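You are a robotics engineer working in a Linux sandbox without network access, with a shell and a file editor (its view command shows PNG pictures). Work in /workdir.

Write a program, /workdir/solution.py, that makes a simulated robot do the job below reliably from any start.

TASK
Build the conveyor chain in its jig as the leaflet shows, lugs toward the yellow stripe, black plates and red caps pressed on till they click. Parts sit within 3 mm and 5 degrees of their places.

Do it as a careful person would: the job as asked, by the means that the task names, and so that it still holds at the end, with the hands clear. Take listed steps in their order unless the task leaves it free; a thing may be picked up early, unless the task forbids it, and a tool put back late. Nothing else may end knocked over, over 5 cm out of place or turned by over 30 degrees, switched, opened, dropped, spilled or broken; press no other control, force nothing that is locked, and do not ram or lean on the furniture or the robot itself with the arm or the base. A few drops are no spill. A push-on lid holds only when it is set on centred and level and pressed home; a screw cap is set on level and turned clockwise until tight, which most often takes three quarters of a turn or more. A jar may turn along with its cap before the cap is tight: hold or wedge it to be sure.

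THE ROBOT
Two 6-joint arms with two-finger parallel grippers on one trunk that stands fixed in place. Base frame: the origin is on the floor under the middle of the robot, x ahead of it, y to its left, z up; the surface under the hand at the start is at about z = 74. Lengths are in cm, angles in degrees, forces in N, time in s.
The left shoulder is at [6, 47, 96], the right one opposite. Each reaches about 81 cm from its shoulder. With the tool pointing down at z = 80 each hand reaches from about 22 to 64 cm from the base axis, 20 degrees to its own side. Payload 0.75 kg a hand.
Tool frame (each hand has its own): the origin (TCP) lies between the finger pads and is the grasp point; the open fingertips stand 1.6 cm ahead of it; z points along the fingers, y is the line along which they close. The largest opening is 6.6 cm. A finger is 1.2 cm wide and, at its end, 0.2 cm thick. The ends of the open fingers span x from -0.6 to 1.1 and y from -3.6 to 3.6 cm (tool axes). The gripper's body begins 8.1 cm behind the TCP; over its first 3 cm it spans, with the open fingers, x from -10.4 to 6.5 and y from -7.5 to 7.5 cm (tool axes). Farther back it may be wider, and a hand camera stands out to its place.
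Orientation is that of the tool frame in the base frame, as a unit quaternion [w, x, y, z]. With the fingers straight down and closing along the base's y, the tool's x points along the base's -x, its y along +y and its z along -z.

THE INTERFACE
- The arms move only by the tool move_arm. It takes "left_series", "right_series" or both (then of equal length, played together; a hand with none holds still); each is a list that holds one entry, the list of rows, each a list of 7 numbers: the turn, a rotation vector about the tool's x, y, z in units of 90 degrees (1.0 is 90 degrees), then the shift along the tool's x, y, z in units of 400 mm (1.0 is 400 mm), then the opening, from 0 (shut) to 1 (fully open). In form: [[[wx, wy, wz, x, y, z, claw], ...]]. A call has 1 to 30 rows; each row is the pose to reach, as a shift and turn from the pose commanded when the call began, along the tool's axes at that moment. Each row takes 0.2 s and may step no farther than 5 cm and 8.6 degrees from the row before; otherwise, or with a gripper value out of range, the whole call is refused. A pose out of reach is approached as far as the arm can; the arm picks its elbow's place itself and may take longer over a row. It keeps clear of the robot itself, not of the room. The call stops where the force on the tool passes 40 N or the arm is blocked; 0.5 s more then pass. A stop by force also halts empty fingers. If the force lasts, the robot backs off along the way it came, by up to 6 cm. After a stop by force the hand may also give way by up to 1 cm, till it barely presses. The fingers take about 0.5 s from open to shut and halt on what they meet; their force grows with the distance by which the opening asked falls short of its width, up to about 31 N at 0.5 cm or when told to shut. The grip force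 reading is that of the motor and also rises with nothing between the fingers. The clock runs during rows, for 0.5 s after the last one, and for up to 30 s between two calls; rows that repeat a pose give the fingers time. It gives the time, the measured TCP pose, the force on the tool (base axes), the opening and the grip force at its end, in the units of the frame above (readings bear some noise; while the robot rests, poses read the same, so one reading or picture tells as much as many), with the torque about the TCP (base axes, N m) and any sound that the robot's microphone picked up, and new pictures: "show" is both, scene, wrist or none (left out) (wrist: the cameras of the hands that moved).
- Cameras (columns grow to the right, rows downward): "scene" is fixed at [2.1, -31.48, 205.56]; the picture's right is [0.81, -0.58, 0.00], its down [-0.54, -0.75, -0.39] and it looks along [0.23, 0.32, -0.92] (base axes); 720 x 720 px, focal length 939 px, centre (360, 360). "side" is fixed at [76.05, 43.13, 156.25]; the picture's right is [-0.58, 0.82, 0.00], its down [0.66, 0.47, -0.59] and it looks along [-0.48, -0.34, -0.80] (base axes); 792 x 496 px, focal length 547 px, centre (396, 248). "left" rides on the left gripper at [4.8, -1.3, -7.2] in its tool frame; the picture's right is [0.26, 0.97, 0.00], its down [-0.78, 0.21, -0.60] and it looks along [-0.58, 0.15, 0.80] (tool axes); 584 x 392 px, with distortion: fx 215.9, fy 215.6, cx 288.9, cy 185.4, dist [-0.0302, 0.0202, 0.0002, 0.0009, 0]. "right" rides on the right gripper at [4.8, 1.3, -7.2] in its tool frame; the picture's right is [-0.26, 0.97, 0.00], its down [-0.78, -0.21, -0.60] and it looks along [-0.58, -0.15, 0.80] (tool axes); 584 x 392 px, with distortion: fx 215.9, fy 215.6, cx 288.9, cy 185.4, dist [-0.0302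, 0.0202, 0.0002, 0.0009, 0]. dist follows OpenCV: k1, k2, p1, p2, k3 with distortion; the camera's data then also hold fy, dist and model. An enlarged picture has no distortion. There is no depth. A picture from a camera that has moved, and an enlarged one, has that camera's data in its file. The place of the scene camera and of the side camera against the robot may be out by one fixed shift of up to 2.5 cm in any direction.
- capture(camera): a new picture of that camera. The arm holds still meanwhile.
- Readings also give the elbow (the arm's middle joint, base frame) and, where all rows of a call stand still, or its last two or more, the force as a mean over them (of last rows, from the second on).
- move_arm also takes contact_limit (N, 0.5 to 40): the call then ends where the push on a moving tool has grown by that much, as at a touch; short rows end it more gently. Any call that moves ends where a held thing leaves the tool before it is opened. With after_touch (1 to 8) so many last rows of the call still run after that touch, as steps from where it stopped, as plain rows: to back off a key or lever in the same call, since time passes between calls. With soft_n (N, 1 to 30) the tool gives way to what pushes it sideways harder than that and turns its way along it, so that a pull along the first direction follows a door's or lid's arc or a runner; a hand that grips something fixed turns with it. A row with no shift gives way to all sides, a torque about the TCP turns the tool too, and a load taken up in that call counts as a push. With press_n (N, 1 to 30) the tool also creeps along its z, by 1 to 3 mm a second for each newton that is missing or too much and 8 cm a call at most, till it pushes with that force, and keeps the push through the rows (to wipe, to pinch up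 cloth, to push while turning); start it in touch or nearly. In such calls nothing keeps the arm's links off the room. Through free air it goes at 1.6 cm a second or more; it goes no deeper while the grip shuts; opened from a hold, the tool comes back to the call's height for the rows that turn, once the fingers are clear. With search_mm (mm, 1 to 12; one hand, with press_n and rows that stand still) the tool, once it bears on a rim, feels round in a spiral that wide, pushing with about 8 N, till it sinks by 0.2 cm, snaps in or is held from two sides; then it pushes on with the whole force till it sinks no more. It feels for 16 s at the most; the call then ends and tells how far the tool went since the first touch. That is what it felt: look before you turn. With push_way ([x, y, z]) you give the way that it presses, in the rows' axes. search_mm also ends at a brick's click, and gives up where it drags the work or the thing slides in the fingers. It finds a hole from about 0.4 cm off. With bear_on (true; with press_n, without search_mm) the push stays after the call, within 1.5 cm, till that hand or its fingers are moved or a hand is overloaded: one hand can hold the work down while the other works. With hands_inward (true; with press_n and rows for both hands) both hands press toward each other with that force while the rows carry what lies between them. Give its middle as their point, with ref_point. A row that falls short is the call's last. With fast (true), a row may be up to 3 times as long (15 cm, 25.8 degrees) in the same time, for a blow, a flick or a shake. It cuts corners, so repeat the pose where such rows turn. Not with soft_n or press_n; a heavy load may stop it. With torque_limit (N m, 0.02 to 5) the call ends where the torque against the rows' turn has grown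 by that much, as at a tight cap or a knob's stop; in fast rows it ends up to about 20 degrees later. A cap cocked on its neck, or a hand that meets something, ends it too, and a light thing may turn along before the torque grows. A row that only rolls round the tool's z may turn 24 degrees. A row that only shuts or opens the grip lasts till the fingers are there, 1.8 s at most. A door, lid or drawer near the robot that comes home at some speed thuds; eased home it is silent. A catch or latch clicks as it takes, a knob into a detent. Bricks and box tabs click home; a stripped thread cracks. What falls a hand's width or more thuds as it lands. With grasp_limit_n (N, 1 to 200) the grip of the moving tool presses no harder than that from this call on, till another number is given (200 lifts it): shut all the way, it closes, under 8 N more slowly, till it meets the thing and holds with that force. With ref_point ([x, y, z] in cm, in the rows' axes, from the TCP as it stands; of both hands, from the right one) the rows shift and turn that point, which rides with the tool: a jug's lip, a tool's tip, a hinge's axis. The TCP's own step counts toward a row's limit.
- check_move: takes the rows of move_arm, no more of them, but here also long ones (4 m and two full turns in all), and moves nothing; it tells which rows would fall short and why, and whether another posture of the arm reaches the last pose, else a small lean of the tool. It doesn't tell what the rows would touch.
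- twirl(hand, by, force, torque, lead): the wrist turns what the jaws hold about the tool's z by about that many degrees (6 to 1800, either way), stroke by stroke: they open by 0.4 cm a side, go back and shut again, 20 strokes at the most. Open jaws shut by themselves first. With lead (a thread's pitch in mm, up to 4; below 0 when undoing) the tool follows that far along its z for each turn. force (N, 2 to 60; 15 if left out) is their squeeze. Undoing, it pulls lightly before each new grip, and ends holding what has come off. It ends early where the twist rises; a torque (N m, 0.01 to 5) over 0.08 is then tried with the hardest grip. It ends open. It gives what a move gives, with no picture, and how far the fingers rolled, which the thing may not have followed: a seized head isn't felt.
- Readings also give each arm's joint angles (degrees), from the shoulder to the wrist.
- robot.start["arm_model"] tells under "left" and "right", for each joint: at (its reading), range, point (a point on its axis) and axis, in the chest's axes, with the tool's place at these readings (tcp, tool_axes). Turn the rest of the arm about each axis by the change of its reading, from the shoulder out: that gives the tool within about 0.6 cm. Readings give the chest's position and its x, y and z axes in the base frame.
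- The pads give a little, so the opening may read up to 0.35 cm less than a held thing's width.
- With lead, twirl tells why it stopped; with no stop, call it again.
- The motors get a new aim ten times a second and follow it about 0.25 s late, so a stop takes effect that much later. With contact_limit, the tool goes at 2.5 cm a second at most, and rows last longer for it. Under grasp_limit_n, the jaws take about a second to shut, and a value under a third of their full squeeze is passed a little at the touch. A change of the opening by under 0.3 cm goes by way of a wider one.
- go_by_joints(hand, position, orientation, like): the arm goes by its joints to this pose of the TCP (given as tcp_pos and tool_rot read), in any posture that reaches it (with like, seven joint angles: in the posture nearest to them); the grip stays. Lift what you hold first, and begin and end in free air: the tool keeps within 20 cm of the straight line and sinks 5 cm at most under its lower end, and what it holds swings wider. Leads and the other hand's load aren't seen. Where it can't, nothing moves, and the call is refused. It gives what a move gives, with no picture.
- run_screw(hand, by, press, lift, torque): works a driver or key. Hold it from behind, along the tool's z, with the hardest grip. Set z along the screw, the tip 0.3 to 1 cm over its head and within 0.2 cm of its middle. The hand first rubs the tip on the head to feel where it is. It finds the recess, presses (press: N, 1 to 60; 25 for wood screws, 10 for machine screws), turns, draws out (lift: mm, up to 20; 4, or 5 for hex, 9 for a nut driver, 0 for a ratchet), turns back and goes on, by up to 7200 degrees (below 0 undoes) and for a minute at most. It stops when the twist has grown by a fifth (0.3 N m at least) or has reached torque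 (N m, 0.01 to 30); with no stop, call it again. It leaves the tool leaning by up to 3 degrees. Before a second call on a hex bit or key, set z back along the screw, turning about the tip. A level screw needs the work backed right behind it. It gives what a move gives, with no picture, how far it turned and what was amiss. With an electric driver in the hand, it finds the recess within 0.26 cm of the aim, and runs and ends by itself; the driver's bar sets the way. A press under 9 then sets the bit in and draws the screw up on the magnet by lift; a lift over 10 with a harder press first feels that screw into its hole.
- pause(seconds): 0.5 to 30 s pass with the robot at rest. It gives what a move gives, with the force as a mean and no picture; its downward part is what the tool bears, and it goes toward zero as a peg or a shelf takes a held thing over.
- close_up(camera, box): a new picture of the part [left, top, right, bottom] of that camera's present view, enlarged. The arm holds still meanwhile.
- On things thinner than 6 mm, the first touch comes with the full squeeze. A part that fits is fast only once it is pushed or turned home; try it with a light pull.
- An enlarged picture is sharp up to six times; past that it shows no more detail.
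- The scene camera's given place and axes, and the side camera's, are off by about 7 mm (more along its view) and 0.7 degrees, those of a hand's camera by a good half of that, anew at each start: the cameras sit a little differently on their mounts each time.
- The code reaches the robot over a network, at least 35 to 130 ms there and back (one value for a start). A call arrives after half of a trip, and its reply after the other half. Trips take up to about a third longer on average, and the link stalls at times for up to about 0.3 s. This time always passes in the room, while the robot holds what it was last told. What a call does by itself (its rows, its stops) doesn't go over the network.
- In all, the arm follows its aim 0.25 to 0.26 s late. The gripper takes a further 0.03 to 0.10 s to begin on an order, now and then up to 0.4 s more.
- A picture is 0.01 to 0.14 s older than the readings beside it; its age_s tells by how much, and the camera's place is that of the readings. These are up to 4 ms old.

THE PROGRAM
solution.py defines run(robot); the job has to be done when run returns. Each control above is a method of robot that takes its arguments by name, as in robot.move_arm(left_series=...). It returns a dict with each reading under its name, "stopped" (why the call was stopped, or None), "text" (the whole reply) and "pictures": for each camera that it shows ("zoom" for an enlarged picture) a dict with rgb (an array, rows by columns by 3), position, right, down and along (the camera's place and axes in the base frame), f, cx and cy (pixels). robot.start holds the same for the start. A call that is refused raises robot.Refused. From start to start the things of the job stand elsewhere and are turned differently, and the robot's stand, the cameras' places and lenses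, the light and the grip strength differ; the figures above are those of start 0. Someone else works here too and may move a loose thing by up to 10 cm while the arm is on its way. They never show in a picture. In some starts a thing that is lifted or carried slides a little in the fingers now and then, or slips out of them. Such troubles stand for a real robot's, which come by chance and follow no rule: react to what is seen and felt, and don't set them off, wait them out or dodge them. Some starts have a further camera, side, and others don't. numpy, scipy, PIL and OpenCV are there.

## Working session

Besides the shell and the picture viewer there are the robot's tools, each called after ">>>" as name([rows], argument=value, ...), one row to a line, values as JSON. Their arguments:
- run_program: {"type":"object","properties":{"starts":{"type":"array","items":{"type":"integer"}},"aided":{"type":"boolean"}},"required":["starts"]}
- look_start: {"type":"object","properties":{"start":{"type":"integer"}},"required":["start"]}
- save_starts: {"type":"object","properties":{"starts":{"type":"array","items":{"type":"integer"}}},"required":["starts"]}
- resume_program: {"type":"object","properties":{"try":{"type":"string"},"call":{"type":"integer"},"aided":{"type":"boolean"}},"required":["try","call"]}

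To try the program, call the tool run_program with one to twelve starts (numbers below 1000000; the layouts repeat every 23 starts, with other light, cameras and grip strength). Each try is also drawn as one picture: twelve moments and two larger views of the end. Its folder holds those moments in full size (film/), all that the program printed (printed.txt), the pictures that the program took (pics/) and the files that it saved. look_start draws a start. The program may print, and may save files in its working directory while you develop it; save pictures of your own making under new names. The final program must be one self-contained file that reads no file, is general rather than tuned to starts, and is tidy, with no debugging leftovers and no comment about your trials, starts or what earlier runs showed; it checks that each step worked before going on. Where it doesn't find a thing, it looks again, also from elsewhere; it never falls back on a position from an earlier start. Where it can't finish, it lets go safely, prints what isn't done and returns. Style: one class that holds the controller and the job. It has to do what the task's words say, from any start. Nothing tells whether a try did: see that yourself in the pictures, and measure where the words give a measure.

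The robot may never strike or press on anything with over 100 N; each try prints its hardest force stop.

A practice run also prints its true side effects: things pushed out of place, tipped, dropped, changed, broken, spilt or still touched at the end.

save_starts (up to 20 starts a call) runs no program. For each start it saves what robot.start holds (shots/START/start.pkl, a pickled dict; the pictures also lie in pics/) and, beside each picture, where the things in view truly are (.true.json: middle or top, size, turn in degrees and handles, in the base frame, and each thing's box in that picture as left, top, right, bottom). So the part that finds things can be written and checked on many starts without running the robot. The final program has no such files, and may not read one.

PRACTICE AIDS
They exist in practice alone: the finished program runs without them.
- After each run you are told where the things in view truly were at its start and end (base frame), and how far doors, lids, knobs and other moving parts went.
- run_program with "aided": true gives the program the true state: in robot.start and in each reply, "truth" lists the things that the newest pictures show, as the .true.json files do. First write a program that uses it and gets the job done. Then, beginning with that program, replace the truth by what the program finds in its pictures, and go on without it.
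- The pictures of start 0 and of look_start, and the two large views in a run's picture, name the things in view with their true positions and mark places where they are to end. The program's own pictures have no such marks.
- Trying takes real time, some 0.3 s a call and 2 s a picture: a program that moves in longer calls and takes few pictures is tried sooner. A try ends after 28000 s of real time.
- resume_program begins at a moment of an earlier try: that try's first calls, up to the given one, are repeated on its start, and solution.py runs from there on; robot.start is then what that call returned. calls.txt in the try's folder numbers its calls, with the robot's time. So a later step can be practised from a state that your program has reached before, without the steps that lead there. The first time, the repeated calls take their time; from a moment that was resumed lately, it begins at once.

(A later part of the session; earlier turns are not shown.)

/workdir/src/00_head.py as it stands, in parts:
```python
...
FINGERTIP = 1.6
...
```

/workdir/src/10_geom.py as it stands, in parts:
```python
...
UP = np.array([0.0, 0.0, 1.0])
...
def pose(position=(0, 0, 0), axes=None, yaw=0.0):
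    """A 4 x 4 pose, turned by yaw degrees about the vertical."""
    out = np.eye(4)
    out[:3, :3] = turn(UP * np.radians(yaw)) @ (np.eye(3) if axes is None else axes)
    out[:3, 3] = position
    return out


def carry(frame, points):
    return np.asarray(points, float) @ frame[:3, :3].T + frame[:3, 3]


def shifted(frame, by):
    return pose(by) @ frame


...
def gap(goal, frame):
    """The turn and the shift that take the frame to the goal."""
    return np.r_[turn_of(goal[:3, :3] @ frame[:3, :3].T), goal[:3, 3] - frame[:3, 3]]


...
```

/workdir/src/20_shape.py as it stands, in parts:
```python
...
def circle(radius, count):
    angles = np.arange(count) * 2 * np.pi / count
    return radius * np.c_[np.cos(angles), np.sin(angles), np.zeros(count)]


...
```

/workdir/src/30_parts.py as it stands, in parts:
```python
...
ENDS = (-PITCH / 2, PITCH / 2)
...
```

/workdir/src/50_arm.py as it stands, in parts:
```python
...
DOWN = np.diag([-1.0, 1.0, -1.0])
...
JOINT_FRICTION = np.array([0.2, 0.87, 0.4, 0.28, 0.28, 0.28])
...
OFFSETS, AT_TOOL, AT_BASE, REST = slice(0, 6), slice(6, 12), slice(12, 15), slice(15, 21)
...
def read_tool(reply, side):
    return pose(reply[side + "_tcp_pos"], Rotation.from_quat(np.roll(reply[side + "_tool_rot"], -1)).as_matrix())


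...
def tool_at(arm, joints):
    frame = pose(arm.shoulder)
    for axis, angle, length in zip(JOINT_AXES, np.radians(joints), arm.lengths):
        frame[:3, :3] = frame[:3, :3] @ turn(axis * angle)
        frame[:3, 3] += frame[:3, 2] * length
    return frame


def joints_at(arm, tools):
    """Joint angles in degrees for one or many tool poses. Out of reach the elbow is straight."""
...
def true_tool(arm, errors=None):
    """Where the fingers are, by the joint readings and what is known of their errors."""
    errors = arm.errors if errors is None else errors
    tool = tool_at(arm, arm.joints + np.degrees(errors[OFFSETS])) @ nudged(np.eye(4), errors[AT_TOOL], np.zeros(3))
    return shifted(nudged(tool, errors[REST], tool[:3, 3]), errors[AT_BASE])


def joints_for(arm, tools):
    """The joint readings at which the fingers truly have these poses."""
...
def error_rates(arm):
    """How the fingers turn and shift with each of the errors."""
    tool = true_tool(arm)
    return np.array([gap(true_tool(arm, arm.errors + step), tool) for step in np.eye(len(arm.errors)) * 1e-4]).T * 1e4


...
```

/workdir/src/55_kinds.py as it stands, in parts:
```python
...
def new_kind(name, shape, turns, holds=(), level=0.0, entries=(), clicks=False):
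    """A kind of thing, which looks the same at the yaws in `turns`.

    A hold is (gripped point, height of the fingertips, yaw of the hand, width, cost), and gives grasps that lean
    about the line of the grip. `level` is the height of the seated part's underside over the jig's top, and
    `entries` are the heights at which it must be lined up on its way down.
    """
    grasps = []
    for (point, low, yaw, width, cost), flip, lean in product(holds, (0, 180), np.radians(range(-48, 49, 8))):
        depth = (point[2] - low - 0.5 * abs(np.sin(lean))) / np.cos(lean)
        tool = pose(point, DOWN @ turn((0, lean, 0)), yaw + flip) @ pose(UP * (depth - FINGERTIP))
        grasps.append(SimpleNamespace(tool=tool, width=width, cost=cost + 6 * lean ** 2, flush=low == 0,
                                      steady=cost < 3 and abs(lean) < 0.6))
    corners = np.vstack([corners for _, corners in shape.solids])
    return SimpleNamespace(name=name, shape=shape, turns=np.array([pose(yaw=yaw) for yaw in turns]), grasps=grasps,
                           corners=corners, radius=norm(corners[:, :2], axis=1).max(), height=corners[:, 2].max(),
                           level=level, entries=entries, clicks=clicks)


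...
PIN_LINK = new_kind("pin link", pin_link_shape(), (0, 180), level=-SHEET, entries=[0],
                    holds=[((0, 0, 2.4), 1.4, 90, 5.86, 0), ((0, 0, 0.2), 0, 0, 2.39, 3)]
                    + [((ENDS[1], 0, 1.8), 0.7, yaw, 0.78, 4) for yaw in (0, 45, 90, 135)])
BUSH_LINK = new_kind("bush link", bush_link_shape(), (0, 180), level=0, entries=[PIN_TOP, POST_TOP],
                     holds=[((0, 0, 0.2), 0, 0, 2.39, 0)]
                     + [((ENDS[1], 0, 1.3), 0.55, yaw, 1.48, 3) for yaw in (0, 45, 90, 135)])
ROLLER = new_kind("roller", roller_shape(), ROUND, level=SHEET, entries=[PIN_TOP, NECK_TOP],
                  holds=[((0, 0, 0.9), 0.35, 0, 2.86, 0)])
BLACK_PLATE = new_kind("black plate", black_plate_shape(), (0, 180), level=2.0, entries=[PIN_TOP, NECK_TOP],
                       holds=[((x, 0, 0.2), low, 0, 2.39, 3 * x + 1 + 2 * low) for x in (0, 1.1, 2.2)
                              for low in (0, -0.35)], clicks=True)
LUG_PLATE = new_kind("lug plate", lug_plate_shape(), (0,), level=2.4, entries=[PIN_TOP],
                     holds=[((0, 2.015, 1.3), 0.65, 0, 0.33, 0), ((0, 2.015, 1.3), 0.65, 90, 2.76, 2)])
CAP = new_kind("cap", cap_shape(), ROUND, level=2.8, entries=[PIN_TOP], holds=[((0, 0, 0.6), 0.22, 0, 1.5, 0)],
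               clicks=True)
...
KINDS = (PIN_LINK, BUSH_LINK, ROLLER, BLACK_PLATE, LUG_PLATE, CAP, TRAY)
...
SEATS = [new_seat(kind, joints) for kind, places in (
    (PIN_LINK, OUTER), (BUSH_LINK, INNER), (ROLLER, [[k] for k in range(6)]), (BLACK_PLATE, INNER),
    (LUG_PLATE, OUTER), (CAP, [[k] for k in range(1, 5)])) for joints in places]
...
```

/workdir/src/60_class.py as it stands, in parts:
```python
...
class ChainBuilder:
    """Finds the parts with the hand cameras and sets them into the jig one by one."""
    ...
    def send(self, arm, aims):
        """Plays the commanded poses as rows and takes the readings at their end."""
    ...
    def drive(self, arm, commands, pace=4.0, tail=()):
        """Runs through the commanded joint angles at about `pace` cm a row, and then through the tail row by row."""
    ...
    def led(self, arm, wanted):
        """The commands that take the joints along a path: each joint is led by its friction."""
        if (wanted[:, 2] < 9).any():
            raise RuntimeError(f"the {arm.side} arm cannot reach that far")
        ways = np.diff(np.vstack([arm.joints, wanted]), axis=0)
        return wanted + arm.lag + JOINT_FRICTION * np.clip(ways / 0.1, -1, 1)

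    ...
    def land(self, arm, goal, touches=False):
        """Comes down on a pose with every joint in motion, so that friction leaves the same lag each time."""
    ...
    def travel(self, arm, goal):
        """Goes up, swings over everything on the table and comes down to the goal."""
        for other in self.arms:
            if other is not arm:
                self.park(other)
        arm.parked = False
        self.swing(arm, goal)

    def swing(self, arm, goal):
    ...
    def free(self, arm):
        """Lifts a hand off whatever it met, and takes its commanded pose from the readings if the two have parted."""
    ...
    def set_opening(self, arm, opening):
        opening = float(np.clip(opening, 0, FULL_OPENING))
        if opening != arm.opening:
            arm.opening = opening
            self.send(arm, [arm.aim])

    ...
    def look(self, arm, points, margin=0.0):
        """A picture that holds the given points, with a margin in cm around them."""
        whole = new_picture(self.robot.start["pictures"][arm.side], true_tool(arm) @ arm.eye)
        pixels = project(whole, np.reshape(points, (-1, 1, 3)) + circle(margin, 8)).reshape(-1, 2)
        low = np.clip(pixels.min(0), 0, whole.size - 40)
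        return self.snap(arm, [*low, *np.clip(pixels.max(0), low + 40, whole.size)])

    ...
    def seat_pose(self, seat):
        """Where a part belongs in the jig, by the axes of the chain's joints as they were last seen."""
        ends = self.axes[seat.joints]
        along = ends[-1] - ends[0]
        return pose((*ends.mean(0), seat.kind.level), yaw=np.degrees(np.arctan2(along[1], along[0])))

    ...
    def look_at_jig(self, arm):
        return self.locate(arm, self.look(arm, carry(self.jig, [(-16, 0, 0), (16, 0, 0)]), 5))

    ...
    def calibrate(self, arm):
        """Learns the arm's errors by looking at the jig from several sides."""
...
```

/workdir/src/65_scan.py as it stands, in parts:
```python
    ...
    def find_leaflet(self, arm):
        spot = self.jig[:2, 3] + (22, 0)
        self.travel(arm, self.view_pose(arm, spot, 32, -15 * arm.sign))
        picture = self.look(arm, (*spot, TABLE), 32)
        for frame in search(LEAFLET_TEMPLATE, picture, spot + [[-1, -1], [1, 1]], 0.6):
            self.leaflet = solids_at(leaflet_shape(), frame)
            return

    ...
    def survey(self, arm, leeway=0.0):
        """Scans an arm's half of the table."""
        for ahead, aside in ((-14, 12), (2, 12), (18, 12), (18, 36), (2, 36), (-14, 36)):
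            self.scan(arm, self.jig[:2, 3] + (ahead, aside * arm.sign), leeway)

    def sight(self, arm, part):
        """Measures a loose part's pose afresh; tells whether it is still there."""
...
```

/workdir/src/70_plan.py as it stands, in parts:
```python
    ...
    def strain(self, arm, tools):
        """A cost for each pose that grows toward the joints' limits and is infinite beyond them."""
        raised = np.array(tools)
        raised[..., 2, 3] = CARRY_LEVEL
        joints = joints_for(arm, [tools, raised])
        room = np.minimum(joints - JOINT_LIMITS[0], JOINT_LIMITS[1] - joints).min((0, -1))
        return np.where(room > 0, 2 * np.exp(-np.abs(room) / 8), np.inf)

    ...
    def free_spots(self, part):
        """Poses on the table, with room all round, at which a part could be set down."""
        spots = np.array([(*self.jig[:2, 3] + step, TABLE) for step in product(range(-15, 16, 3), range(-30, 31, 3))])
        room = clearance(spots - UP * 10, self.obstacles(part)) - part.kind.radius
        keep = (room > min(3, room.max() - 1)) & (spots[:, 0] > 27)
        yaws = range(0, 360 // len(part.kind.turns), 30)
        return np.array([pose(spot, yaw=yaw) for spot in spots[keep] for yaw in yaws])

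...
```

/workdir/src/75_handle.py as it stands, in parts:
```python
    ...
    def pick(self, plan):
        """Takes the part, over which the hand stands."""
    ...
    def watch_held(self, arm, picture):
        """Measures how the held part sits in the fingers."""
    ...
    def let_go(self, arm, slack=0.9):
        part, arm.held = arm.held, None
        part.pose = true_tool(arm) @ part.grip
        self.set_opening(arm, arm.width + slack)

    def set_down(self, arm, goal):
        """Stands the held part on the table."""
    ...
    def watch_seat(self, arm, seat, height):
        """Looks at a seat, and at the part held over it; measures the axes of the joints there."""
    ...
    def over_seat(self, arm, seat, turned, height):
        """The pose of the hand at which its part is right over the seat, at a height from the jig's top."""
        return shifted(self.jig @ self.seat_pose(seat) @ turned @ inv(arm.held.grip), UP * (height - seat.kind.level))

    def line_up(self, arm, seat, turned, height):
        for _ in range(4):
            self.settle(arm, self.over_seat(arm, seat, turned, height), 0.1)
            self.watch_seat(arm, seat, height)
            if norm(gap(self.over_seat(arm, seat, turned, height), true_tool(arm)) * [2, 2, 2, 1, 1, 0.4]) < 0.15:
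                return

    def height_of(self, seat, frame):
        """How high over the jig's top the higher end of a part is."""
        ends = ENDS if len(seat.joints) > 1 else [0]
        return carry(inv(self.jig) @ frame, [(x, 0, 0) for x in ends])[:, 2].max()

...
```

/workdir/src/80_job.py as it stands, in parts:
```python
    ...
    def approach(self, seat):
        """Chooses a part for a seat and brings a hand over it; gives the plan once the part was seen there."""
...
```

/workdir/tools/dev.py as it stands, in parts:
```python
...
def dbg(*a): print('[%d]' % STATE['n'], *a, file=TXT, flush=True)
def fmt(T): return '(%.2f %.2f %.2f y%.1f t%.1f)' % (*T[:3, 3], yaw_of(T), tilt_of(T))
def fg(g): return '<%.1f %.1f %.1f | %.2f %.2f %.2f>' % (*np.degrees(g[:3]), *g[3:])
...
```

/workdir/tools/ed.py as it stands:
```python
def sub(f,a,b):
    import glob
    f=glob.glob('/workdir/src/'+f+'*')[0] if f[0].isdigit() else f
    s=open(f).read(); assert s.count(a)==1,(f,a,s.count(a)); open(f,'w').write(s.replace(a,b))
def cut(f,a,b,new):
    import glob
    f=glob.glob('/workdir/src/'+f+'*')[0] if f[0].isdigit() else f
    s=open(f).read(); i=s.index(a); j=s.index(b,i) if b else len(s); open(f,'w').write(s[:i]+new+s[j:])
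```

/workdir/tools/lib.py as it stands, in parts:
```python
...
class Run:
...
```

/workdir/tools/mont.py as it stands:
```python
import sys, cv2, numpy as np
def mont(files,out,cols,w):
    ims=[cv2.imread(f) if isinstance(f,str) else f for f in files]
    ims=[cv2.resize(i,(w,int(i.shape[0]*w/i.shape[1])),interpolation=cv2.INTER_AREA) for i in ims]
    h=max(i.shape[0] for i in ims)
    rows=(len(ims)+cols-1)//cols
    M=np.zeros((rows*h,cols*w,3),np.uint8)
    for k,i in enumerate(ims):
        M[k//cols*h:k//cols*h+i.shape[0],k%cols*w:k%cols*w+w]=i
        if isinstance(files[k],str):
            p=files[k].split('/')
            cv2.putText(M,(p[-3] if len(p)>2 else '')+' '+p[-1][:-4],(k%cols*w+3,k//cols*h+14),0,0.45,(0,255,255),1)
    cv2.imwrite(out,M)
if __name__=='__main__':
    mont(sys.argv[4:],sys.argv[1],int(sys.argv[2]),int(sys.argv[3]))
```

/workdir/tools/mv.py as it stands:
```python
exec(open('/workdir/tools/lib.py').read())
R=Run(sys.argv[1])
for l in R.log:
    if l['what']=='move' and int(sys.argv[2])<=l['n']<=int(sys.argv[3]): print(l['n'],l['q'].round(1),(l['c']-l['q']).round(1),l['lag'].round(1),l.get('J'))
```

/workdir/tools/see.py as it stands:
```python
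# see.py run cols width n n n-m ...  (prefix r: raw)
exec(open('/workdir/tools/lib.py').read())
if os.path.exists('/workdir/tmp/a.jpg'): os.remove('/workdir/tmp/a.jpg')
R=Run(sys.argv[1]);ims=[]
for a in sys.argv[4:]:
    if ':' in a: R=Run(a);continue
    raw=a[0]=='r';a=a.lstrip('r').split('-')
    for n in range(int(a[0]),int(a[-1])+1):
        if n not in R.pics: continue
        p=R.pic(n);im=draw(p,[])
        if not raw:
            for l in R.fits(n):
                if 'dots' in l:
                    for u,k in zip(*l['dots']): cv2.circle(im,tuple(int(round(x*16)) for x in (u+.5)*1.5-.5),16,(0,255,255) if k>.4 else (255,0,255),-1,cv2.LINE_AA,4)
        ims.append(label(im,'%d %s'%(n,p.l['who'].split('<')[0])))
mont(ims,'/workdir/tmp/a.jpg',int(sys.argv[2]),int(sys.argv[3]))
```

```bash
cd /workdir && ./lg 013 256 267 "jig|other"; python3 tools/see.py 013 3 520 r228 233 241 r255 260 264
```

```text
[256] l land<settle<pick 7 (32.53 38.69 78.30 y86.2 t15.9) lag [ 0.3 0.5 0.7 0.8 -0.6 -0.1] F [0.8, -1.6, 2.2] w 3.74
[256] miss <0.1 -0.2 -0.1 | 0.05 0.05 -0.04> elbow 126
[257] l land<pick<work 7 (32.67 38.70 75.43 y85.9 t16.0) lag [ 0.5 0.8 0.6 0.3 -0.5 0.2] F [1.2, -2.4, 12.3] w 3.78
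[257] miss <-0.0 0.4 0.3 | -0.09 0.04 -0.17> elbow 126
[258] l set_opening<pick<work 1 (32.62 38.69 75.45 y85.8 t15.9) lag [ 0.4 0.9 0.6 0.7 -0.5 -0.4] F [-0.5, -0.7, 13.9] w 2.34
[259] l move<pick<work 2 (32.79 38.61 78.21 y86.3 t15.5) lag [-0.1 -0.5 -0.1 0.4 0.4 -0.3] F [0.4, -0.2, -5.0] w 2.34
[260] fit bush link watch_held<pick<work s=0.71 n=221 (32.82 39.06 76.54 y86.5 t1.4) <-0.1 -0.5 0.1 | -0.00 -0.07 -0.06>
[261] l swing<travel<insert 23 (43.14 8.78 86.45 y-62.1 t11.0) lag [-0.1 0.4 -0.6 -0.2 0.2 0.2] F [-4.6, 3.6, -0.8] w 2.31
[262] l swing<travel<insert 5 (42.95 3.09 83.38 y-91.9 t16.0) lag [ 0. 0.1 0.8 -0.6 -0.7 0.3] F [0.6, -0.5, 1.3] w 2.31
[264] fit bush link watch_held<watch_seat<insert s=0.20 n=231 (42.87 2.50 81.58 y-90.6 t2.0) <-0.2 -2.0 0.6 | 0.04 -0.14 -0.09>
[264] fit bush link watch_held<watch_seat<insert s=0.27 n=231 (42.85 2.40 80.94 y-90.9 t0.9) <-1.3 -1.2 0.3 | 0.09 -0.46 -0.52>
[264] fit bush link watch_held<watch_seat<insert s=0.26 n=235 (42.84 2.37 80.91 y-90.9 t0.4) <-0.3 0.5 0.0 | -0.01 -0.04 -0.03>
[264] fit bush link watch_held<watch_seat<insert s=0.26 n=182 (42.55 2.18 82.75 y-100.1 t16.8) <2.2 -9.4 -5.7 | -0.26 0.45 0.21>
[264] fit bush link watch_held<watch_seat<insert s=0.24 n=181 (42.50 2.18 82.75 y-101.0 t16.7) <-0.1 0.2 -0.9 | -0.05 0.00 -0.00>
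[264] fit bush link watch_held<watch_seat<insert s=0.25 n=216 (42.89 2.62 81.12 y-89.6 t10.4) <-0.1 -1.1 1.4 | 0.08 -0.20 -0.49>
[264] fit bush link watch_held<watch_seat<insert s=0.25 n=219 (42.92 2.65 81.05 y-89.0 t11.3) <0.9 -0.2 0.5 | 0.03 0.03 -0.07>
[264] fit bush link watch_held<watch_seat<insert s=0.26 n=196 (42.70 2.01 82.67 y-96.3 t23.9) <2.8 -5.8 -1.7 | -0.10 0.34 0.14>
[264] fit bush link watch_held<watch_seat<insert s=0.25 n=197 (42.69 2.01 82.69 y-96.2 t24.0) <-0.2 0.8 -0.2 | -0.00 0.00 0.02>
[264] fit bush link watch_held<watch_seat<insert s=0.59 n=183 (42.83 2.89 81.29 y-91.1 t25.7) <6.6 -0.4 0.2 | 0.04 0.14 -0.49>
[264] fit bush link watch_held<watch_seat<insert s=0.58 n=183 (42.83 2.88 81.27 y-91.1 t25.7) <-0.0 0.2 0.1 | -0.00 -0.01 -0.01>
[264] fit bush link watch_held<watch_seat<insert s=0.14 n=253 (43.63 2.75 80.87 y-89.5 t33.7) <-4.1 -0.2 -0.2 | 0.07 -0.29 -0.44>
[264] fit bush link watch_held<watch_seat<insert s=0.15 n=251 (43.61 2.74 80.89 y-89.4 t33.8) <-0.2 0.5 -0.2 | -0.01 -0.01 0.03>
[264] fit bush link watch_held<watch_seat<insert s=0.42 n=171 (42.88 3.33 80.63 y-91.0 t38.3) <-2.4 -1.7 -1.2 | 0.10 -0.45 -0.52>
[264] fit bush link watch_held<watch_seat<insert s=0.39 n=172 (42.88 3.29 80.59 y-91.2 t38.0) <-0.3 -0.2 -0.4 | 0.00 -0.04 -0.04>
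[265] l land<settle<line_up 9 (42.83 3.73 81.71 y-92.4 t41.0) lag [ 0.4 0.3 0.4 -1.1 -0.1 0.5] F [-1.1, 0.5, 1.7] w 1.12
[265] miss <-0.7 0.4 0.4 | 0.14 -0.05 0.08> elbow 82
[266] l land<settle<line_up 7 (43.05 3.67 81.78 y-91.1 t42.0) lag [ 0.3 0.2 0.6 -0.8 -0.3 0.6] F [-1.0, -0.3, 2.7] w 1.12
[266] miss <0.3 -0.2 -0.4 | -0.07 0.01 0.01> elbow 82
[267] fit bush link watch_held<watch_seat<line_up s=0.16 n=156 (42.86 2.68 79.98 y-91.2 t1.5) <1.7 0.3 -0.2 | -0.06 0.01 -0.04>
[267] fit bush link watch_held<watch_seat<line_up s=0.19 n=134 (42.81 2.28 79.91 y-88.3 t2.3) <3.1 -1.2 2.9 | -0.07 -0.33 -0.25>
[267] fit bush link watch_held<watch_seat<line_up s=0.22 n=137 (42.82 2.29 79.84 y-87.5 t3.2) <1.2 0.6 0.9 | 0.01 0.02 -0.07>
[267] fit bush link watch_held<watch_seat<line_up s=0.20 n=168 (42.69 2.86 79.72 y-94.6 t7.9) <5.7 5.8 -3.5 | -0.04 0.32 -0.22>
[267] fit bush link watch_held<watch_seat<line_up s=0.20 n=168 (42.70 2.96 79.75 y-94.5 t7.5) <0.1 -0.5 0.2 | 0.01 0.10 0.02>
[267] fit bush link watch_held<watch_seat<line_up s=0.26 n=112 (42.92 3.32 80.31 y-88.0 t13.8) <2.1 -9.2 2.0 | 0.07 0.59 0.07>
[267] fit bush link watch_held<watch_seat<line_up s=0.27 n=110 (42.92 3.30 80.28 y-87.7 t14.7) <-0.0 -1.4 -0.0 | -0.00 -0.02 -0.03>
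[267] fit bush link watch_held<watch_seat<line_up s=0.18 n=174 (42.43 1.64 79.68 y-94.3 t27.1) <-4.5 11.0 -6.2 | -0.13 -0.78 -0.28>
[267] fit bush link watch_held<watch_seat<line_up s=0.20 n=175 (42.45 1.48 79.60 y-94.9 t27.5) <0.3 1.1 -1.1 | 0.02 -0.16 -0.08>
[267] fit bush link watch_held<watch_seat<line_up s=0.30 n=79 (42.81 2.46 79.86 y-92.3 t22.6) <3.9 -1.7 -1.8 | -0.10 -0.50 -0.29>
[267] fit bush link watch_held<watch_seat<line_up s=0.32 n=124 (42.91 2.46 79.80 y-90.6 t23.7) <0.9 -1.7 1.0 | 0.10 -0.00 -0.06>
[267] fit bush link watch_held<watch_seat<line_up s=0.16 n=186 (42.40 2.01 79.64 y-88.1 t31.0) <1.8 1.2 3.6 | 0.16 -0.27 -0.29>
[267] fit bush link watch_held<watch_seat<line_up s=0.17 n=189 (42.48 1.93 79.57 y-86.9 t30.5) <0.5 -1.2 1.8 | 0.07 -0.09 -0.08>
[267] fit bush link watch_held<watch_seat<line_up s=0.53 n=140 (42.67 2.87 79.17 y-98.8 t42.0) <5.1 3.0 -3.7 | -0.11 -0.61 -0.51>
[267] fit bush link watch_held<watch_seat<line_up s=0.49 n=142 (42.61 2.95 79.15 y-100.5 t42.9) <0.9 -0.1 -1.7 | -0.06 0.09 -0.02>
```

View /workdir/tmp/a.jpg

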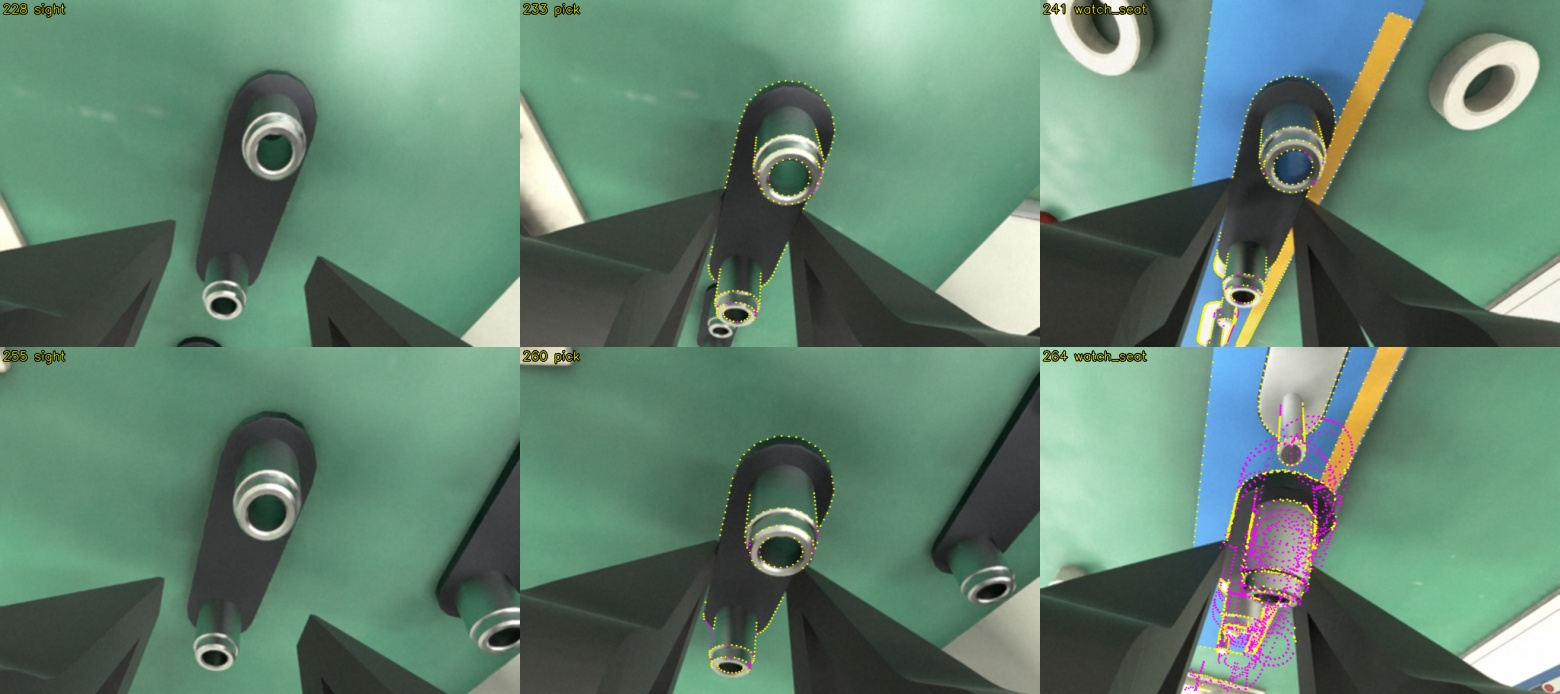

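```bash
cd /workdir && ./lg 013 230 249 "jig|other|miss"; python3 - <<'EOF'
exec(open('/workdir/tools/lib.py').read())
R=Run('013')
for n in (260,263,264,267):
    print(n,[(t['centre'],t['yaw'],t['tilt']) for t in R.pics[n]['truth'] or [] if t['name']=='bush link'])
EOF
python3 tools/see.py 013 3 520 r263 r264 r267
```

```text
[230] l land<pick<work 7 (31.87 28.20 75.47 y84.0 t8.3) lag [ 0.4 0.8 0.9 -0.7 -1. 0.6] F [-1.9, 0.0, 17.3] w 3.74
[231] l set_opening<pick<work 1 (31.89 28.19 75.47 y84.6 t8.0) lag [ 0.2 0.8 0.8 -0.2 -0.7 0.7] F [-0.7, 0.9, 15.8] w 2.34
[232] l move<pick<work 2 (31.90 28.17 78.24 y84.1 t7.9) lag [-0.2 -0.6 -0.3 0.1 0.2 0. ] F [-0.5, 1.1, -4.0] w 2.34
[233] fit bush link watch_held<pick<work s=0.77 n=240 (31.92 28.35 76.65 y-95.8 t0.6) <-0.1 0.3 -0.1 | -0.01 -0.08 -0.00>
[234] l swing<travel<insert 23 (41.83 14.88 86.43 y-67.9 t6.2) lag [-0.1 0.2 -0.3 -0.3 -0.1 0.5] F [-4.7, 4.1, 0.1] w 2.34
[235] l swing<travel<insert 4 (43.15 13.05 83.40 y-90.8 t8.4) lag [-0. 0.4 0.5 -0.6 -0.5 0.7] F [0.1, -0.7, 0.8] w 2.34
[237] fit bush link watch_held<watch_seat<insert s=0.75 n=240 (43.09 12.99 81.84 y89.6 t0.5) <0.1 0.1 0.1 | -0.00 0.01 0.00>
[238] l land<settle<line_up 6 (43.22 12.97 81.71 y-91.2 t8.3) lag [ 0.2 0.3 0.8 -0.8 -0.6 0.5] F [1.6, -1.2, 1.3] w 2.34
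[239] fit bush link watch_held<watch_seat<line_up s=0.75 n=239 (43.08 12.86 80.07 y88.9 t0.3) <-0.1 0.1 -0.1 | -0.00 -0.00 -0.01>
[240] l land<insert<insert 6 (43.15 12.98 80.69 y-91.1 t8.6) lag [ 0.2 0.2 0.3 -0.6 0.1 0.4] F [-1.6, 1.4, -0.1] w 2.34
[241] fit bush link watch_held<watch_seat<insert s=0.76 n=239 (43.02 12.90 79.06 y89.1 t0.1) <0.0 0.0 0.1 | 0.01 0.00 0.00>
[241] ENTRY bush link [0, 1] 3.7 0 h=3.06 <-0.1 -0.2 0.1 | -0.09 -0.11 3.05> clicks 0
[242] l land<insert<insert 6 (43.21 12.98 78.98 y-91.2 t8.7) lag [ 0.1 0.1 0.5 -0.4 -0.2 0.3] F [1.8, -1.2, 1.8] w 2.34
[243] fit bush link watch_held<watch_seat<insert s=0.73 n=239 (43.13 12.85 77.37 y88.9 t0.1) <0.0 0.0 -0.0 | -0.00 -0.00 -0.00>
[243] ENTRY bush link [0, 1] 2.0 0 h=1.38 <0.0 -0.1 -0.1 | -0.06 -0.05 1.38> clicks 0
[244] l move<insert<insert 4 (43.19 13.00 77.71 y-91.6 t8.9) lag [-0.1 0.9 0.8 -0.1 -0.2 0.1] F [-1.3, 1.1, 9.3] w 2.34
[245] fit bush link watch_held<watch_seat<insert s=0.73 n=238 (43.09 12.86 76.09 y88.7 t0.2) <0.1 0.1 0.1 | -0.00 0.00 -0.01>
[245] PUSH 4 h=0.11 clicks 0
[246] l move<insert<insert 1 (43.23 13.03 77.74 y-91.4 t9.0) lag [-0.2 -0.7 0.5 -0.1 -0.4 0.1] F [1.3, -0.9, -3.1] w 2.34
[247] l set_opening<let_go<insert 1 (43.14 12.94 77.76 y-91.5 t9.0) lag [-0. -0.6 0.4 -0.2 -0.4 0.1] F [0.6, -0.6, -0.5] w 3.25
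[248] l move<insert<insert 3 (43.11 12.88 81.25 y-91.7 t9.1) lag [-0.1 -1.6 0. 0.2 -0.2 -0.4] F [0.3, -1.9, -3.4] w 3.25
[249] fit bush link insert<insert<work s=0.70 n=280 (43.14 12.84 76.04 y-91.3 t0.1) <0.1 -0.1 -0.0 | -0.00 0.02 0.04>
[249] SEATED bush link [0, 1] 0.70 (-10.17 -0.02 0.04 y-0.4 t0.1) [-0. -0.01 0.01 -0.04]
[249] PLAN bush link [2, 3] left cost 1.3 (32.41 39.20 74.00 y-93.5 t0.0) tool (32.38 38.78 75.68 y86.5 t16.0) w 2.39 1.4 True (42.95 2.66 76.00 y-91.3 t0.0)
260 [([31.5, 41.0, 77.9], -92.0, 1), ([42.2, 14.8, 77.2], 90.0, 0), ([24.2, 37.9, 75.2], -80.0, 0)]
263 [([42.1, 4.3, 82.2], 89.0, 24), ([42.2, 14.8, 77.2], 90.0, 0), ([24.2, 37.9, 75.2], -80.0, 0)]
264 [([42.1, 4.3, 82.2], 89.0, 24), ([42.2, 14.8, 77.2], 90.0, 0), ([24.2, 37.9, 75.2], -80.0, 0)]
267 [([41.8, 4.2, 79.9], 75.0, 45), ([42.2, 14.8, 77.2], 90.0, 0), ([24.2, 37.9, 75.2], -80.0, 0)]
```

View /workdir/tmp/a.jpg

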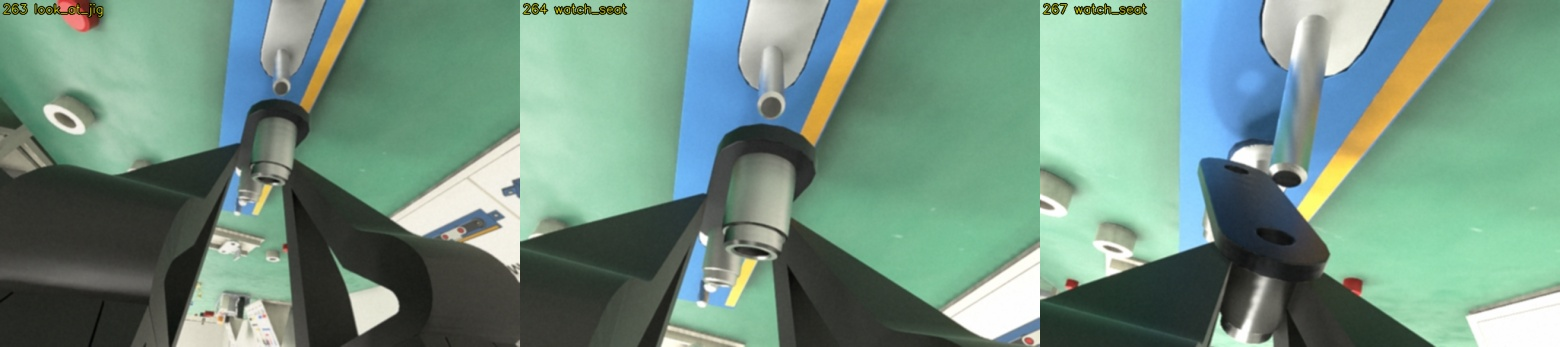

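```bash
cd /workdir && cat > tmp/x2.py <<'EOF'

def work(self):
    arm = self.arms[0]
    rng = np.random.default_rng(1)
    def ways_of(w, e, s):
        rates = error_rates(arm)[:, OFFSETS]
        rates = rates[3:] + np.cross(rates[:3].T, true_tool(arm)[:3, 2] * FINGERTIP).T
        ways = np.radians([w, 0, e, 0, 0, s]); ways[[1, 3, 4]] = np.linalg.solve(rates[:, [1, 3, 4]], -UP - rates @ ways)
        return np.degrees(ways)
    for goal in (pose((42, 8, 84), DOWN, -90), pose((45, 3, 84), DOWN, -90)):
        self.travel(arm, goal); print('elbow', arm.joints[2].round())
        for rise, w, e, s, prof in ((1, .6, .9, 1, (.6, .3, .1, 0)), (1.3, 1, 1.5, 1.3, (.6, .3, .1, 0)), (1.3, 1, 1.5, 1.3, (.8, .6, .45, .3, .2, .1, .05, 0)), (1.3, 1, 1.5, 1.3, (.5, 0, 0)), (1.3, 1, 2.5, 1.3, (.6, .3, .1, 0, 0)), (2.5, .6, .9, 1, (.6, .3, .1, 0))):
            E = []; D = []
            for k in range(8):
                T = shifted(goal, np.r_[rng.uniform(-.2, .2, 2), 0])
                wanted, ways = joints_for(arm, T), ways_of(w, e, s)
                onto = self.led(arm, np.linspace(arm.joints, wanted - rise * ways, 4)[1:])
                last = wanted + arm.lag + JOINT_FRICTION * np.sign(ways)
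                self.drive(arm, onto, 2.0, [onto[-1]] + [last - rise * share * ways for share in prof])
                E.append(gap(true_tool(arm), T)); a = true_tool(arm)
                on = ways_of(0, 0, 0) if k % 2 else ways_of(w, e, s) if rise != 1 else (joints_for(arm, shifted(T, -UP)) - wanted)
                self.send(arm, [tool_at(arm, last + d * on) for d in (.1, .2, .3, .4)]); D.append(gap(true_tool(arm), a)[3:])
            E = np.array(E); D = np.array(D)
            dbg('RES', rise, w, e, len(prof), 'sd', (E.std(0)[2:] * [573, 100, 100, 100]).round(), 'on', (D[::2].mean(0) * 100).round(), (D[::2].std(0) * 100).round(), 'sh', (D[1::2].mean(0) * 100).round(), (D[1::2].std(0) * 100).round())
ChainBuilder.work = work
EOF
./mk tmp/x2.py
```

```text
(no output)
```

>>> run_program(starts=[3], aided=true)

```text
start 3: the program ran to its end; ended at 346 s after 195 calls; force stops 0; side effects: none; picture: runs/014_start3/film.png
truly, at the start (base frame, cm): pin link middle [56.7, 9.9, 76.1], turned -137.0 degrees; lug plate middle [72.3, -22.3, 75.0], turned -66.0 degrees; pin link middle [31.2, -21.0, 76.1], turned 85.0 degrees; lug plate middle [55.6, -26.5, 76.4], turned -86.0 degrees; bush link middle [36.3, 45.7, 75.2], turned -103.0 degrees; bush link middle [38.6, 32.8, 75.2], turned -81.0 degrees; bush link middle [30.6, 30.5, 75.2], turned -56.0 degrees; white chain roller middle [35.1, 10.5, 74.8], turned 49.0 degrees; white chain roller middle [39.8, -0.5, 74.8], turned 117.0 degrees; white chain roller middle [32.0, -1.3, 74.8], turned -8.0 degrees; white chain roller middle [57.7, 20.2, 74.8], turned 44.0 degrees; white chain roller middle [39.8, -19.3, 74.8], turned 74.0 degrees; white chain roller middle [29.2, 8.7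, 74.8], turned 174.0 degrees; red pin cap middle [37.8, -30.7, 74.6], turned -89.0 degrees; red pin cap middle [31.8, -5.7, 74.6], turned 72.0 degrees; red pin cap middle [43.7, -39.7, 74.6], turned 108.0 degrees
truly, at the end (base frame, cm): pin link middle [56.7, 9.9, 76.1], turned -137.0 degrees; lug plate middle [72.3, -22.3, 75.0], turned -66.0 degrees; pin link middle [31.2, -21.0, 76.1], turned 85.0 degrees; lug plate middle [55.6, -26.5, 76.4], turned -86.0 degrees; bush link middle [36.3, 45.7, 75.2], turned -103.0 degrees; bush link middle [38.6, 32.8, 75.2], turned -81.0 degrees; bush link middle [30.6, 30.5, 75.2], turned -56.0 degrees; white chain roller middle [35.1, 10.5, 74.8], turned 49.0 degrees; white chain roller middle [31.0, 3.8, 74.8], turned 117.0 degrees; white chain roller middle [32.0, -1.3, 74.8], turned -8.0 degrees; white chain roller middle [57.7, 20.2, 74.8], turned 44.0 degrees; white chain roller middle [39.8, -19.3, 74.8], turned 74.0 degrees; white chain roller middle [29.2, 8.7, 74.8], turned 174.0 degrees; red pin cap middle [37.8, -30.7, 74.6], turned -89.0 degrees; red pin cap middle [31.8, -5.7, 74.6], turned 72.0 degrees; red pin cap middle [43.7, -39.7, 74.6], turned 108.0 degrees
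elbow 55.0
elbow 21.0
calls 195 sim 346 real 276 cpu 3
```

```bash
cd /workdir && grep RES runs/014*/log.txt
```

```text
[18] RES 1 0.6 0.9 4 sd [1. 5. 3. 6.] on [  3.   0. -38.] [5. 3. 7.] sh [ -0.   2. -47.] [ 3.  5. 10.]
[34] RES 1.3 1 1.5 4 sd [1. 1. 3. 9.] on [ -1.   3. -42.] [4. 4. 9.] sh [  4.  -2. -34.] [ 4.  3. 11.]
[50] RES 1.3 1 1.5 8 sd [1. 2. 5. 5.] on [ -1.   2. -37.] [4. 6. 5.] sh [  1.   0. -32.] [6. 9. 8.]
[66] RES 1.3 1 1.5 3 sd [1. 7. 4. 8.] on [ -9.  -5. -46.] [ 9.  7. 12.] sh [ -1.  -1. -42.] [ 4.  4. 10.]
[82] RES 1.3 1 2.5 5 sd [1. 3. 3. 8.] on [  5.   3. -39.] [4. 3. 6.] sh [  5.  -2. -12.] [3. 3. 6.]
[98] RES 2.5 0.6 0.9 4 sd [2. 4. 2. 4.] on [ -5.  -1. -53.] [1. 3. 6.] sh [ -0.  -0. -39.] [1. 2. 5.]
[115] RES 1 0.6 0.9 4 sd [ 1.  4.  3. 14.] on [  2.  -3. -35.] [ 2.  3. 10.] sh [ -1.   3. -48.] [ 6.  3. 16.]
[131] RES 1.3 1 1.5 4 sd [ 1.  5.  4. 13.] on [  2.   2. -31.] [3. 9. 9.] sh [  0.  -0. -34.] [3. 3. 5.]
[147] RES 1.3 1 1.5 8 sd [ 1.  3.  2. 11.] on [  4.   2. -39.] [ 7.  6. 20.] sh [ -1.   5. -38.] [ 5.  6. 15.]
[163] RES 1.3 1 1.5 3 sd [ 1.  7.  5. 11.] on [ -6.  -5. -45.] [ 7.  5. 22.] sh [ -3.   3. -50.] [ 3.  4. 12.]
[179] RES 1.3 1 2.5 5 sd [ 2.  4.  4. 21.] on [ -1.   1. -42.] [ 5.  4. 17.] sh [ 4. -4. -8.] [ 1.  3. 14.]
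[195] RES 2.5 0.6 0.9 4 sd [ 1.  3.  5. 10.] on [  2.   7. -50.] [ 7.  3. 20.] sh [  6.   4. -39.] [4. 4. 4.]
```

```bash
cd /workdir
python3 - <<'EOF'
exec(open('/workdir/tools/ed.py').read())
sub('55','((0, 0, 2.4), 1.4, 90, 5.86, 0)','((0, 0, 1.0), 0.8, 90, 5.86, 0)')
sub('55','steady=cost < 3 and abs(lean) < 0.6))','steady=cost < 3 and abs(lean) < 0.6, tag=(point[0], low, yaw, flip, round(np.degrees(lean)))))')
EOF
cat > tmp/x3.py <<'EOF'

def prepare(self):
    for arm in self.arms[::-1]:
        self.calibrate(arm)
        if not self.leaflet: self.find_leaflet(arm)
        self.survey(arm)
    for thing in self.loose: dbg('FOUND', thing.kind.name, fmt(thing.pose))
    print([sum(t.kind is k for t in self.loose) for k in KINDS])
def test_search(self):
    seat = SEATS[0]; plan = self.approach(seat); self.pick(plan); arm, turned, part = plan.arm, plan.goal_turn, plan.part
    self.travel(arm, self.over_seat(arm, seat, turned, 2)); self.look_at_jig(arm); self.watch_seat(arm, seat, 2)
    def state(tag):
        self.watch_seat(arm, seat, 0)
        dbg('RES', tag, 'h=%.2f' % self.height_of(seat, true_tool(arm) @ part.grip), fg(gap(inv(self.jig) @ true_tool(arm) @ part.grip, self.seat_pose(seat) @ turned)))
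    for mode in 'SB':
        for aside in circle(0.14, 5):
            self.line_up(arm, seat, turned, 0.4)
            self.land(arm, shifted(self.over_seat(arm, seat, turned, -0.3), aside), touches=True)
            state('   landed')
            if mode == 'S':
                q = joints_at(arm, arm.aim); k = np.arange(1, 29)
                d = np.zeros((28, 6)); d[:, 0] = 0.55 * np.sin(k * 2 * np.pi / 28); d[:, 5] = d[:, 0]; d[:, 4] = 1.6 * np.sin(k * np.pi / 2)
                self.send(arm, [tool_at(arm, q + e) for e in d])
            else:
                r = self.robot.move_arm(**{arm.side + '_series': [[[0, 0, 0, 0, 0, 0, 0]] * 2]}, press_n=6, search_mm=4)
                arm.joints = joints_at(arm, read_tool(r, arm.side))
            state(mode)
            if mode == 'B': self.free(arm)
    self.land(arm, self.over_seat(arm, seat, turned, 0), touches=True); self.let_go(arm); self.free(arm)
def test_grasps(self, kind, tags):
    parts = [t for t in self.loose if t.kind is kind]
    for tag in tags:
        options = [(float(self.strain(arm, part.pose @ t @ g.tool)), i, arm, part, t, g) for i, (arm, part, t, g) in enumerate(product(self.arms, parts[:1], kind.turns, [g for g in kind.grasps if g.tag[:3] + g.tag[4:] == tag]))]
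        if not options: return
        _, _, arm, part, t, g = min(options)
        plan = SimpleNamespace(arm=arm, part=part, grasp=g, slack=1.4, turn=t)
        try:
            self.set_opening(arm, g.width + 1.4); self.travel(arm, shifted(part.pose @ t @ g.tool, UP * 6)); self.sight(arm, part)
            self.pick(plan); out = [fg(gap(part.grip, inv(g.tool))), arm.width]; here = true_tool(arm); g0 = part.grip
            spots = self.free_spots(part); cost = self.strain(arm, spots @ g.tool) + .1 * norm(spots[:, :2, 3] - (36, 22 * arm.sign), axis=1); spot = spots[cost.argmin()]
            for T in (pose((45, 30 * arm.sign, 90), DOWN), shifted(spot @ g.tool, UP * 3)):
                self.travel(arm, T); self.watch_held(arm, self.look(arm, carry(true_tool(arm) @ part.grip, kind.corners), 1.5)); out += [fg(gap(part.grip, g0))]
            dbg('RES', kind.name, tag, *out, arm.width)
            if norm(gap(part.grip, g0)[:3]) > .2: part.grip = g0
            self.set_down(arm, spot)
        except RuntimeError as e:
            dbg('RES', kind.name, tag, e); arm.held = None; self.set_opening(arm, 5); self.free(arm); parts = parts[1:]
def work(self):
    prepare(self)
    try: test_search(self)
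    except RuntimeError as e:
        print(e); self.arms[0].held = None; self.set_opening(self.arms[0], 6.6); self.free(self.arms[0])
    test_grasps(self, BUSH_LINK, [(ENDS[1], .55, 90, 0), (ENDS[1], .55, 90, 24), (0, 0, 0, 16), (0, 0, 0, -16), (0, 0, 0, 24)])
    test_grasps(self, BLACK_PLATE, [(0, -.35, 0, 16), (0, 0, 0, 0), (0, 0, 0, 16), (0, 0, 0, -16), (2.2, 0, 0, 0), (0, 0, 0, -32), (2.2, 0, 0, 16)])
    test_grasps(self, ROLLER, [(0, .35, 0, 0), (0, .35, 0, -24), (0, .35, 0, 24)])
    test_grasps(self, LUG_PLATE, [(0, .65, 0, 0), (0, .65, 0, 16), (0, .65, 90, 0), (0, .65, 90, -24), (0, .65, 0, -32)])
    test_grasps(self, CAP, [(0, .22, 0, 0), (0, .22, 0, -24), (0, .22, 0, 24)])
ChainBuilder.work = work
EOF
./mk tmp/x3.py
```

```text
(no output)
```

>>> run_program(starts=[0], aided=true)

```text
start 0: the program ran to its end; ended at 989 s after 657 calls; force stops 0; side effects: none; picture: runs/015_start0/film.png
truly, at the start (base frame, cm): pin link middle [53.6, 12.6, 76.1], turned -33.0 degrees; lug plate middle [35.9, -24.3, 76.4], turned -100.0 degrees; pin link middle [25.2, 14.3, 76.1], turned 56.0 degrees; lug plate middle [43.3, -25.7, 76.4], turned -103.0 degrees; bush link middle [31.3, 41.1, 75.2], turned -93.0 degrees; bush link middle [30.5, 30.4, 75.2], turned -94.0 degrees; bush link middle [24.2, 37.9, 75.2], turned -80.0 degrees; white chain roller middle [34.1, -13.8, 74.8], turned -100.0 degrees; white chain roller middle [49.0, 19.1, 74.8], turned -102.0 degrees; white chain roller middle [30.9, -8.3, 74.8], turned 50.0 degrees; white chain roller middle [35.5, 17.4, 74.8], turned 45.0 degrees; white chain roller middle [52.6, -28.6, 74.8], turned -93.0 degrees; white chain roller middle [26.2, -2.1, 74.8], turned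 130.0 degrees; red pin cap middle [30.3, 5.8, 74.6], turned -44.0 degrees; red pin cap middle [53.8, -23.7, 74.6], turned -129.0 degrees; red pin cap middle [24.8, -36.3, 74.6], turned -121.0 degrees
truly, at the end (base frame, cm): pin link middle [53.6, 12.6, 76.1], turned -33.0 degrees; lug plate middle [35.9, -24.3, 76.4], turned -100.0 degrees; pin link middle [36.4, 11.2, 77.0], turned -125.0 degrees; lug plate middle [32.9, -1.7, 75.0], turned 121.0 degrees; bush link middle [54.0, 1.5, 75.2], turned 91.0 degrees; bush link middle [23.9, 23.5, 75.2], turned -102.0 degrees; bush link middle [24.2, 37.9, 75.2], turned -80.0 degrees; white chain roller middle [34.1, -13.8, 74.8], turned -100.0 degrees; white chain roller middle [49.0, 19.1, 74.8], turned -102.0 degrees; white chain roller middle [30.9, -8.3, 74.8], turned 50.0 degrees; white chain roller middle [35.5, 17.4, 74.8], turned 45.0 degrees; white chain roller middle [52.6, -28.6, 74.8], turned -93.0 degrees; white chain roller middle [27.4, -16.4, 74.8], turned -51.0 degrees; red pin cap middle [35.9, 26.0, 74.6], turned 170.0 degrees; red pin cap middle [53.8, -23.7, 74.6], turned -129.0 degrees; red pin cap middle [24.8, -36.3, 74.6], turned -121.0 degrees
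[2, 3, 6, 3, 2, 4, 2]
the pin link was not made out in the fingers
calls 657 sim 989 real 1078 cpu 34
```

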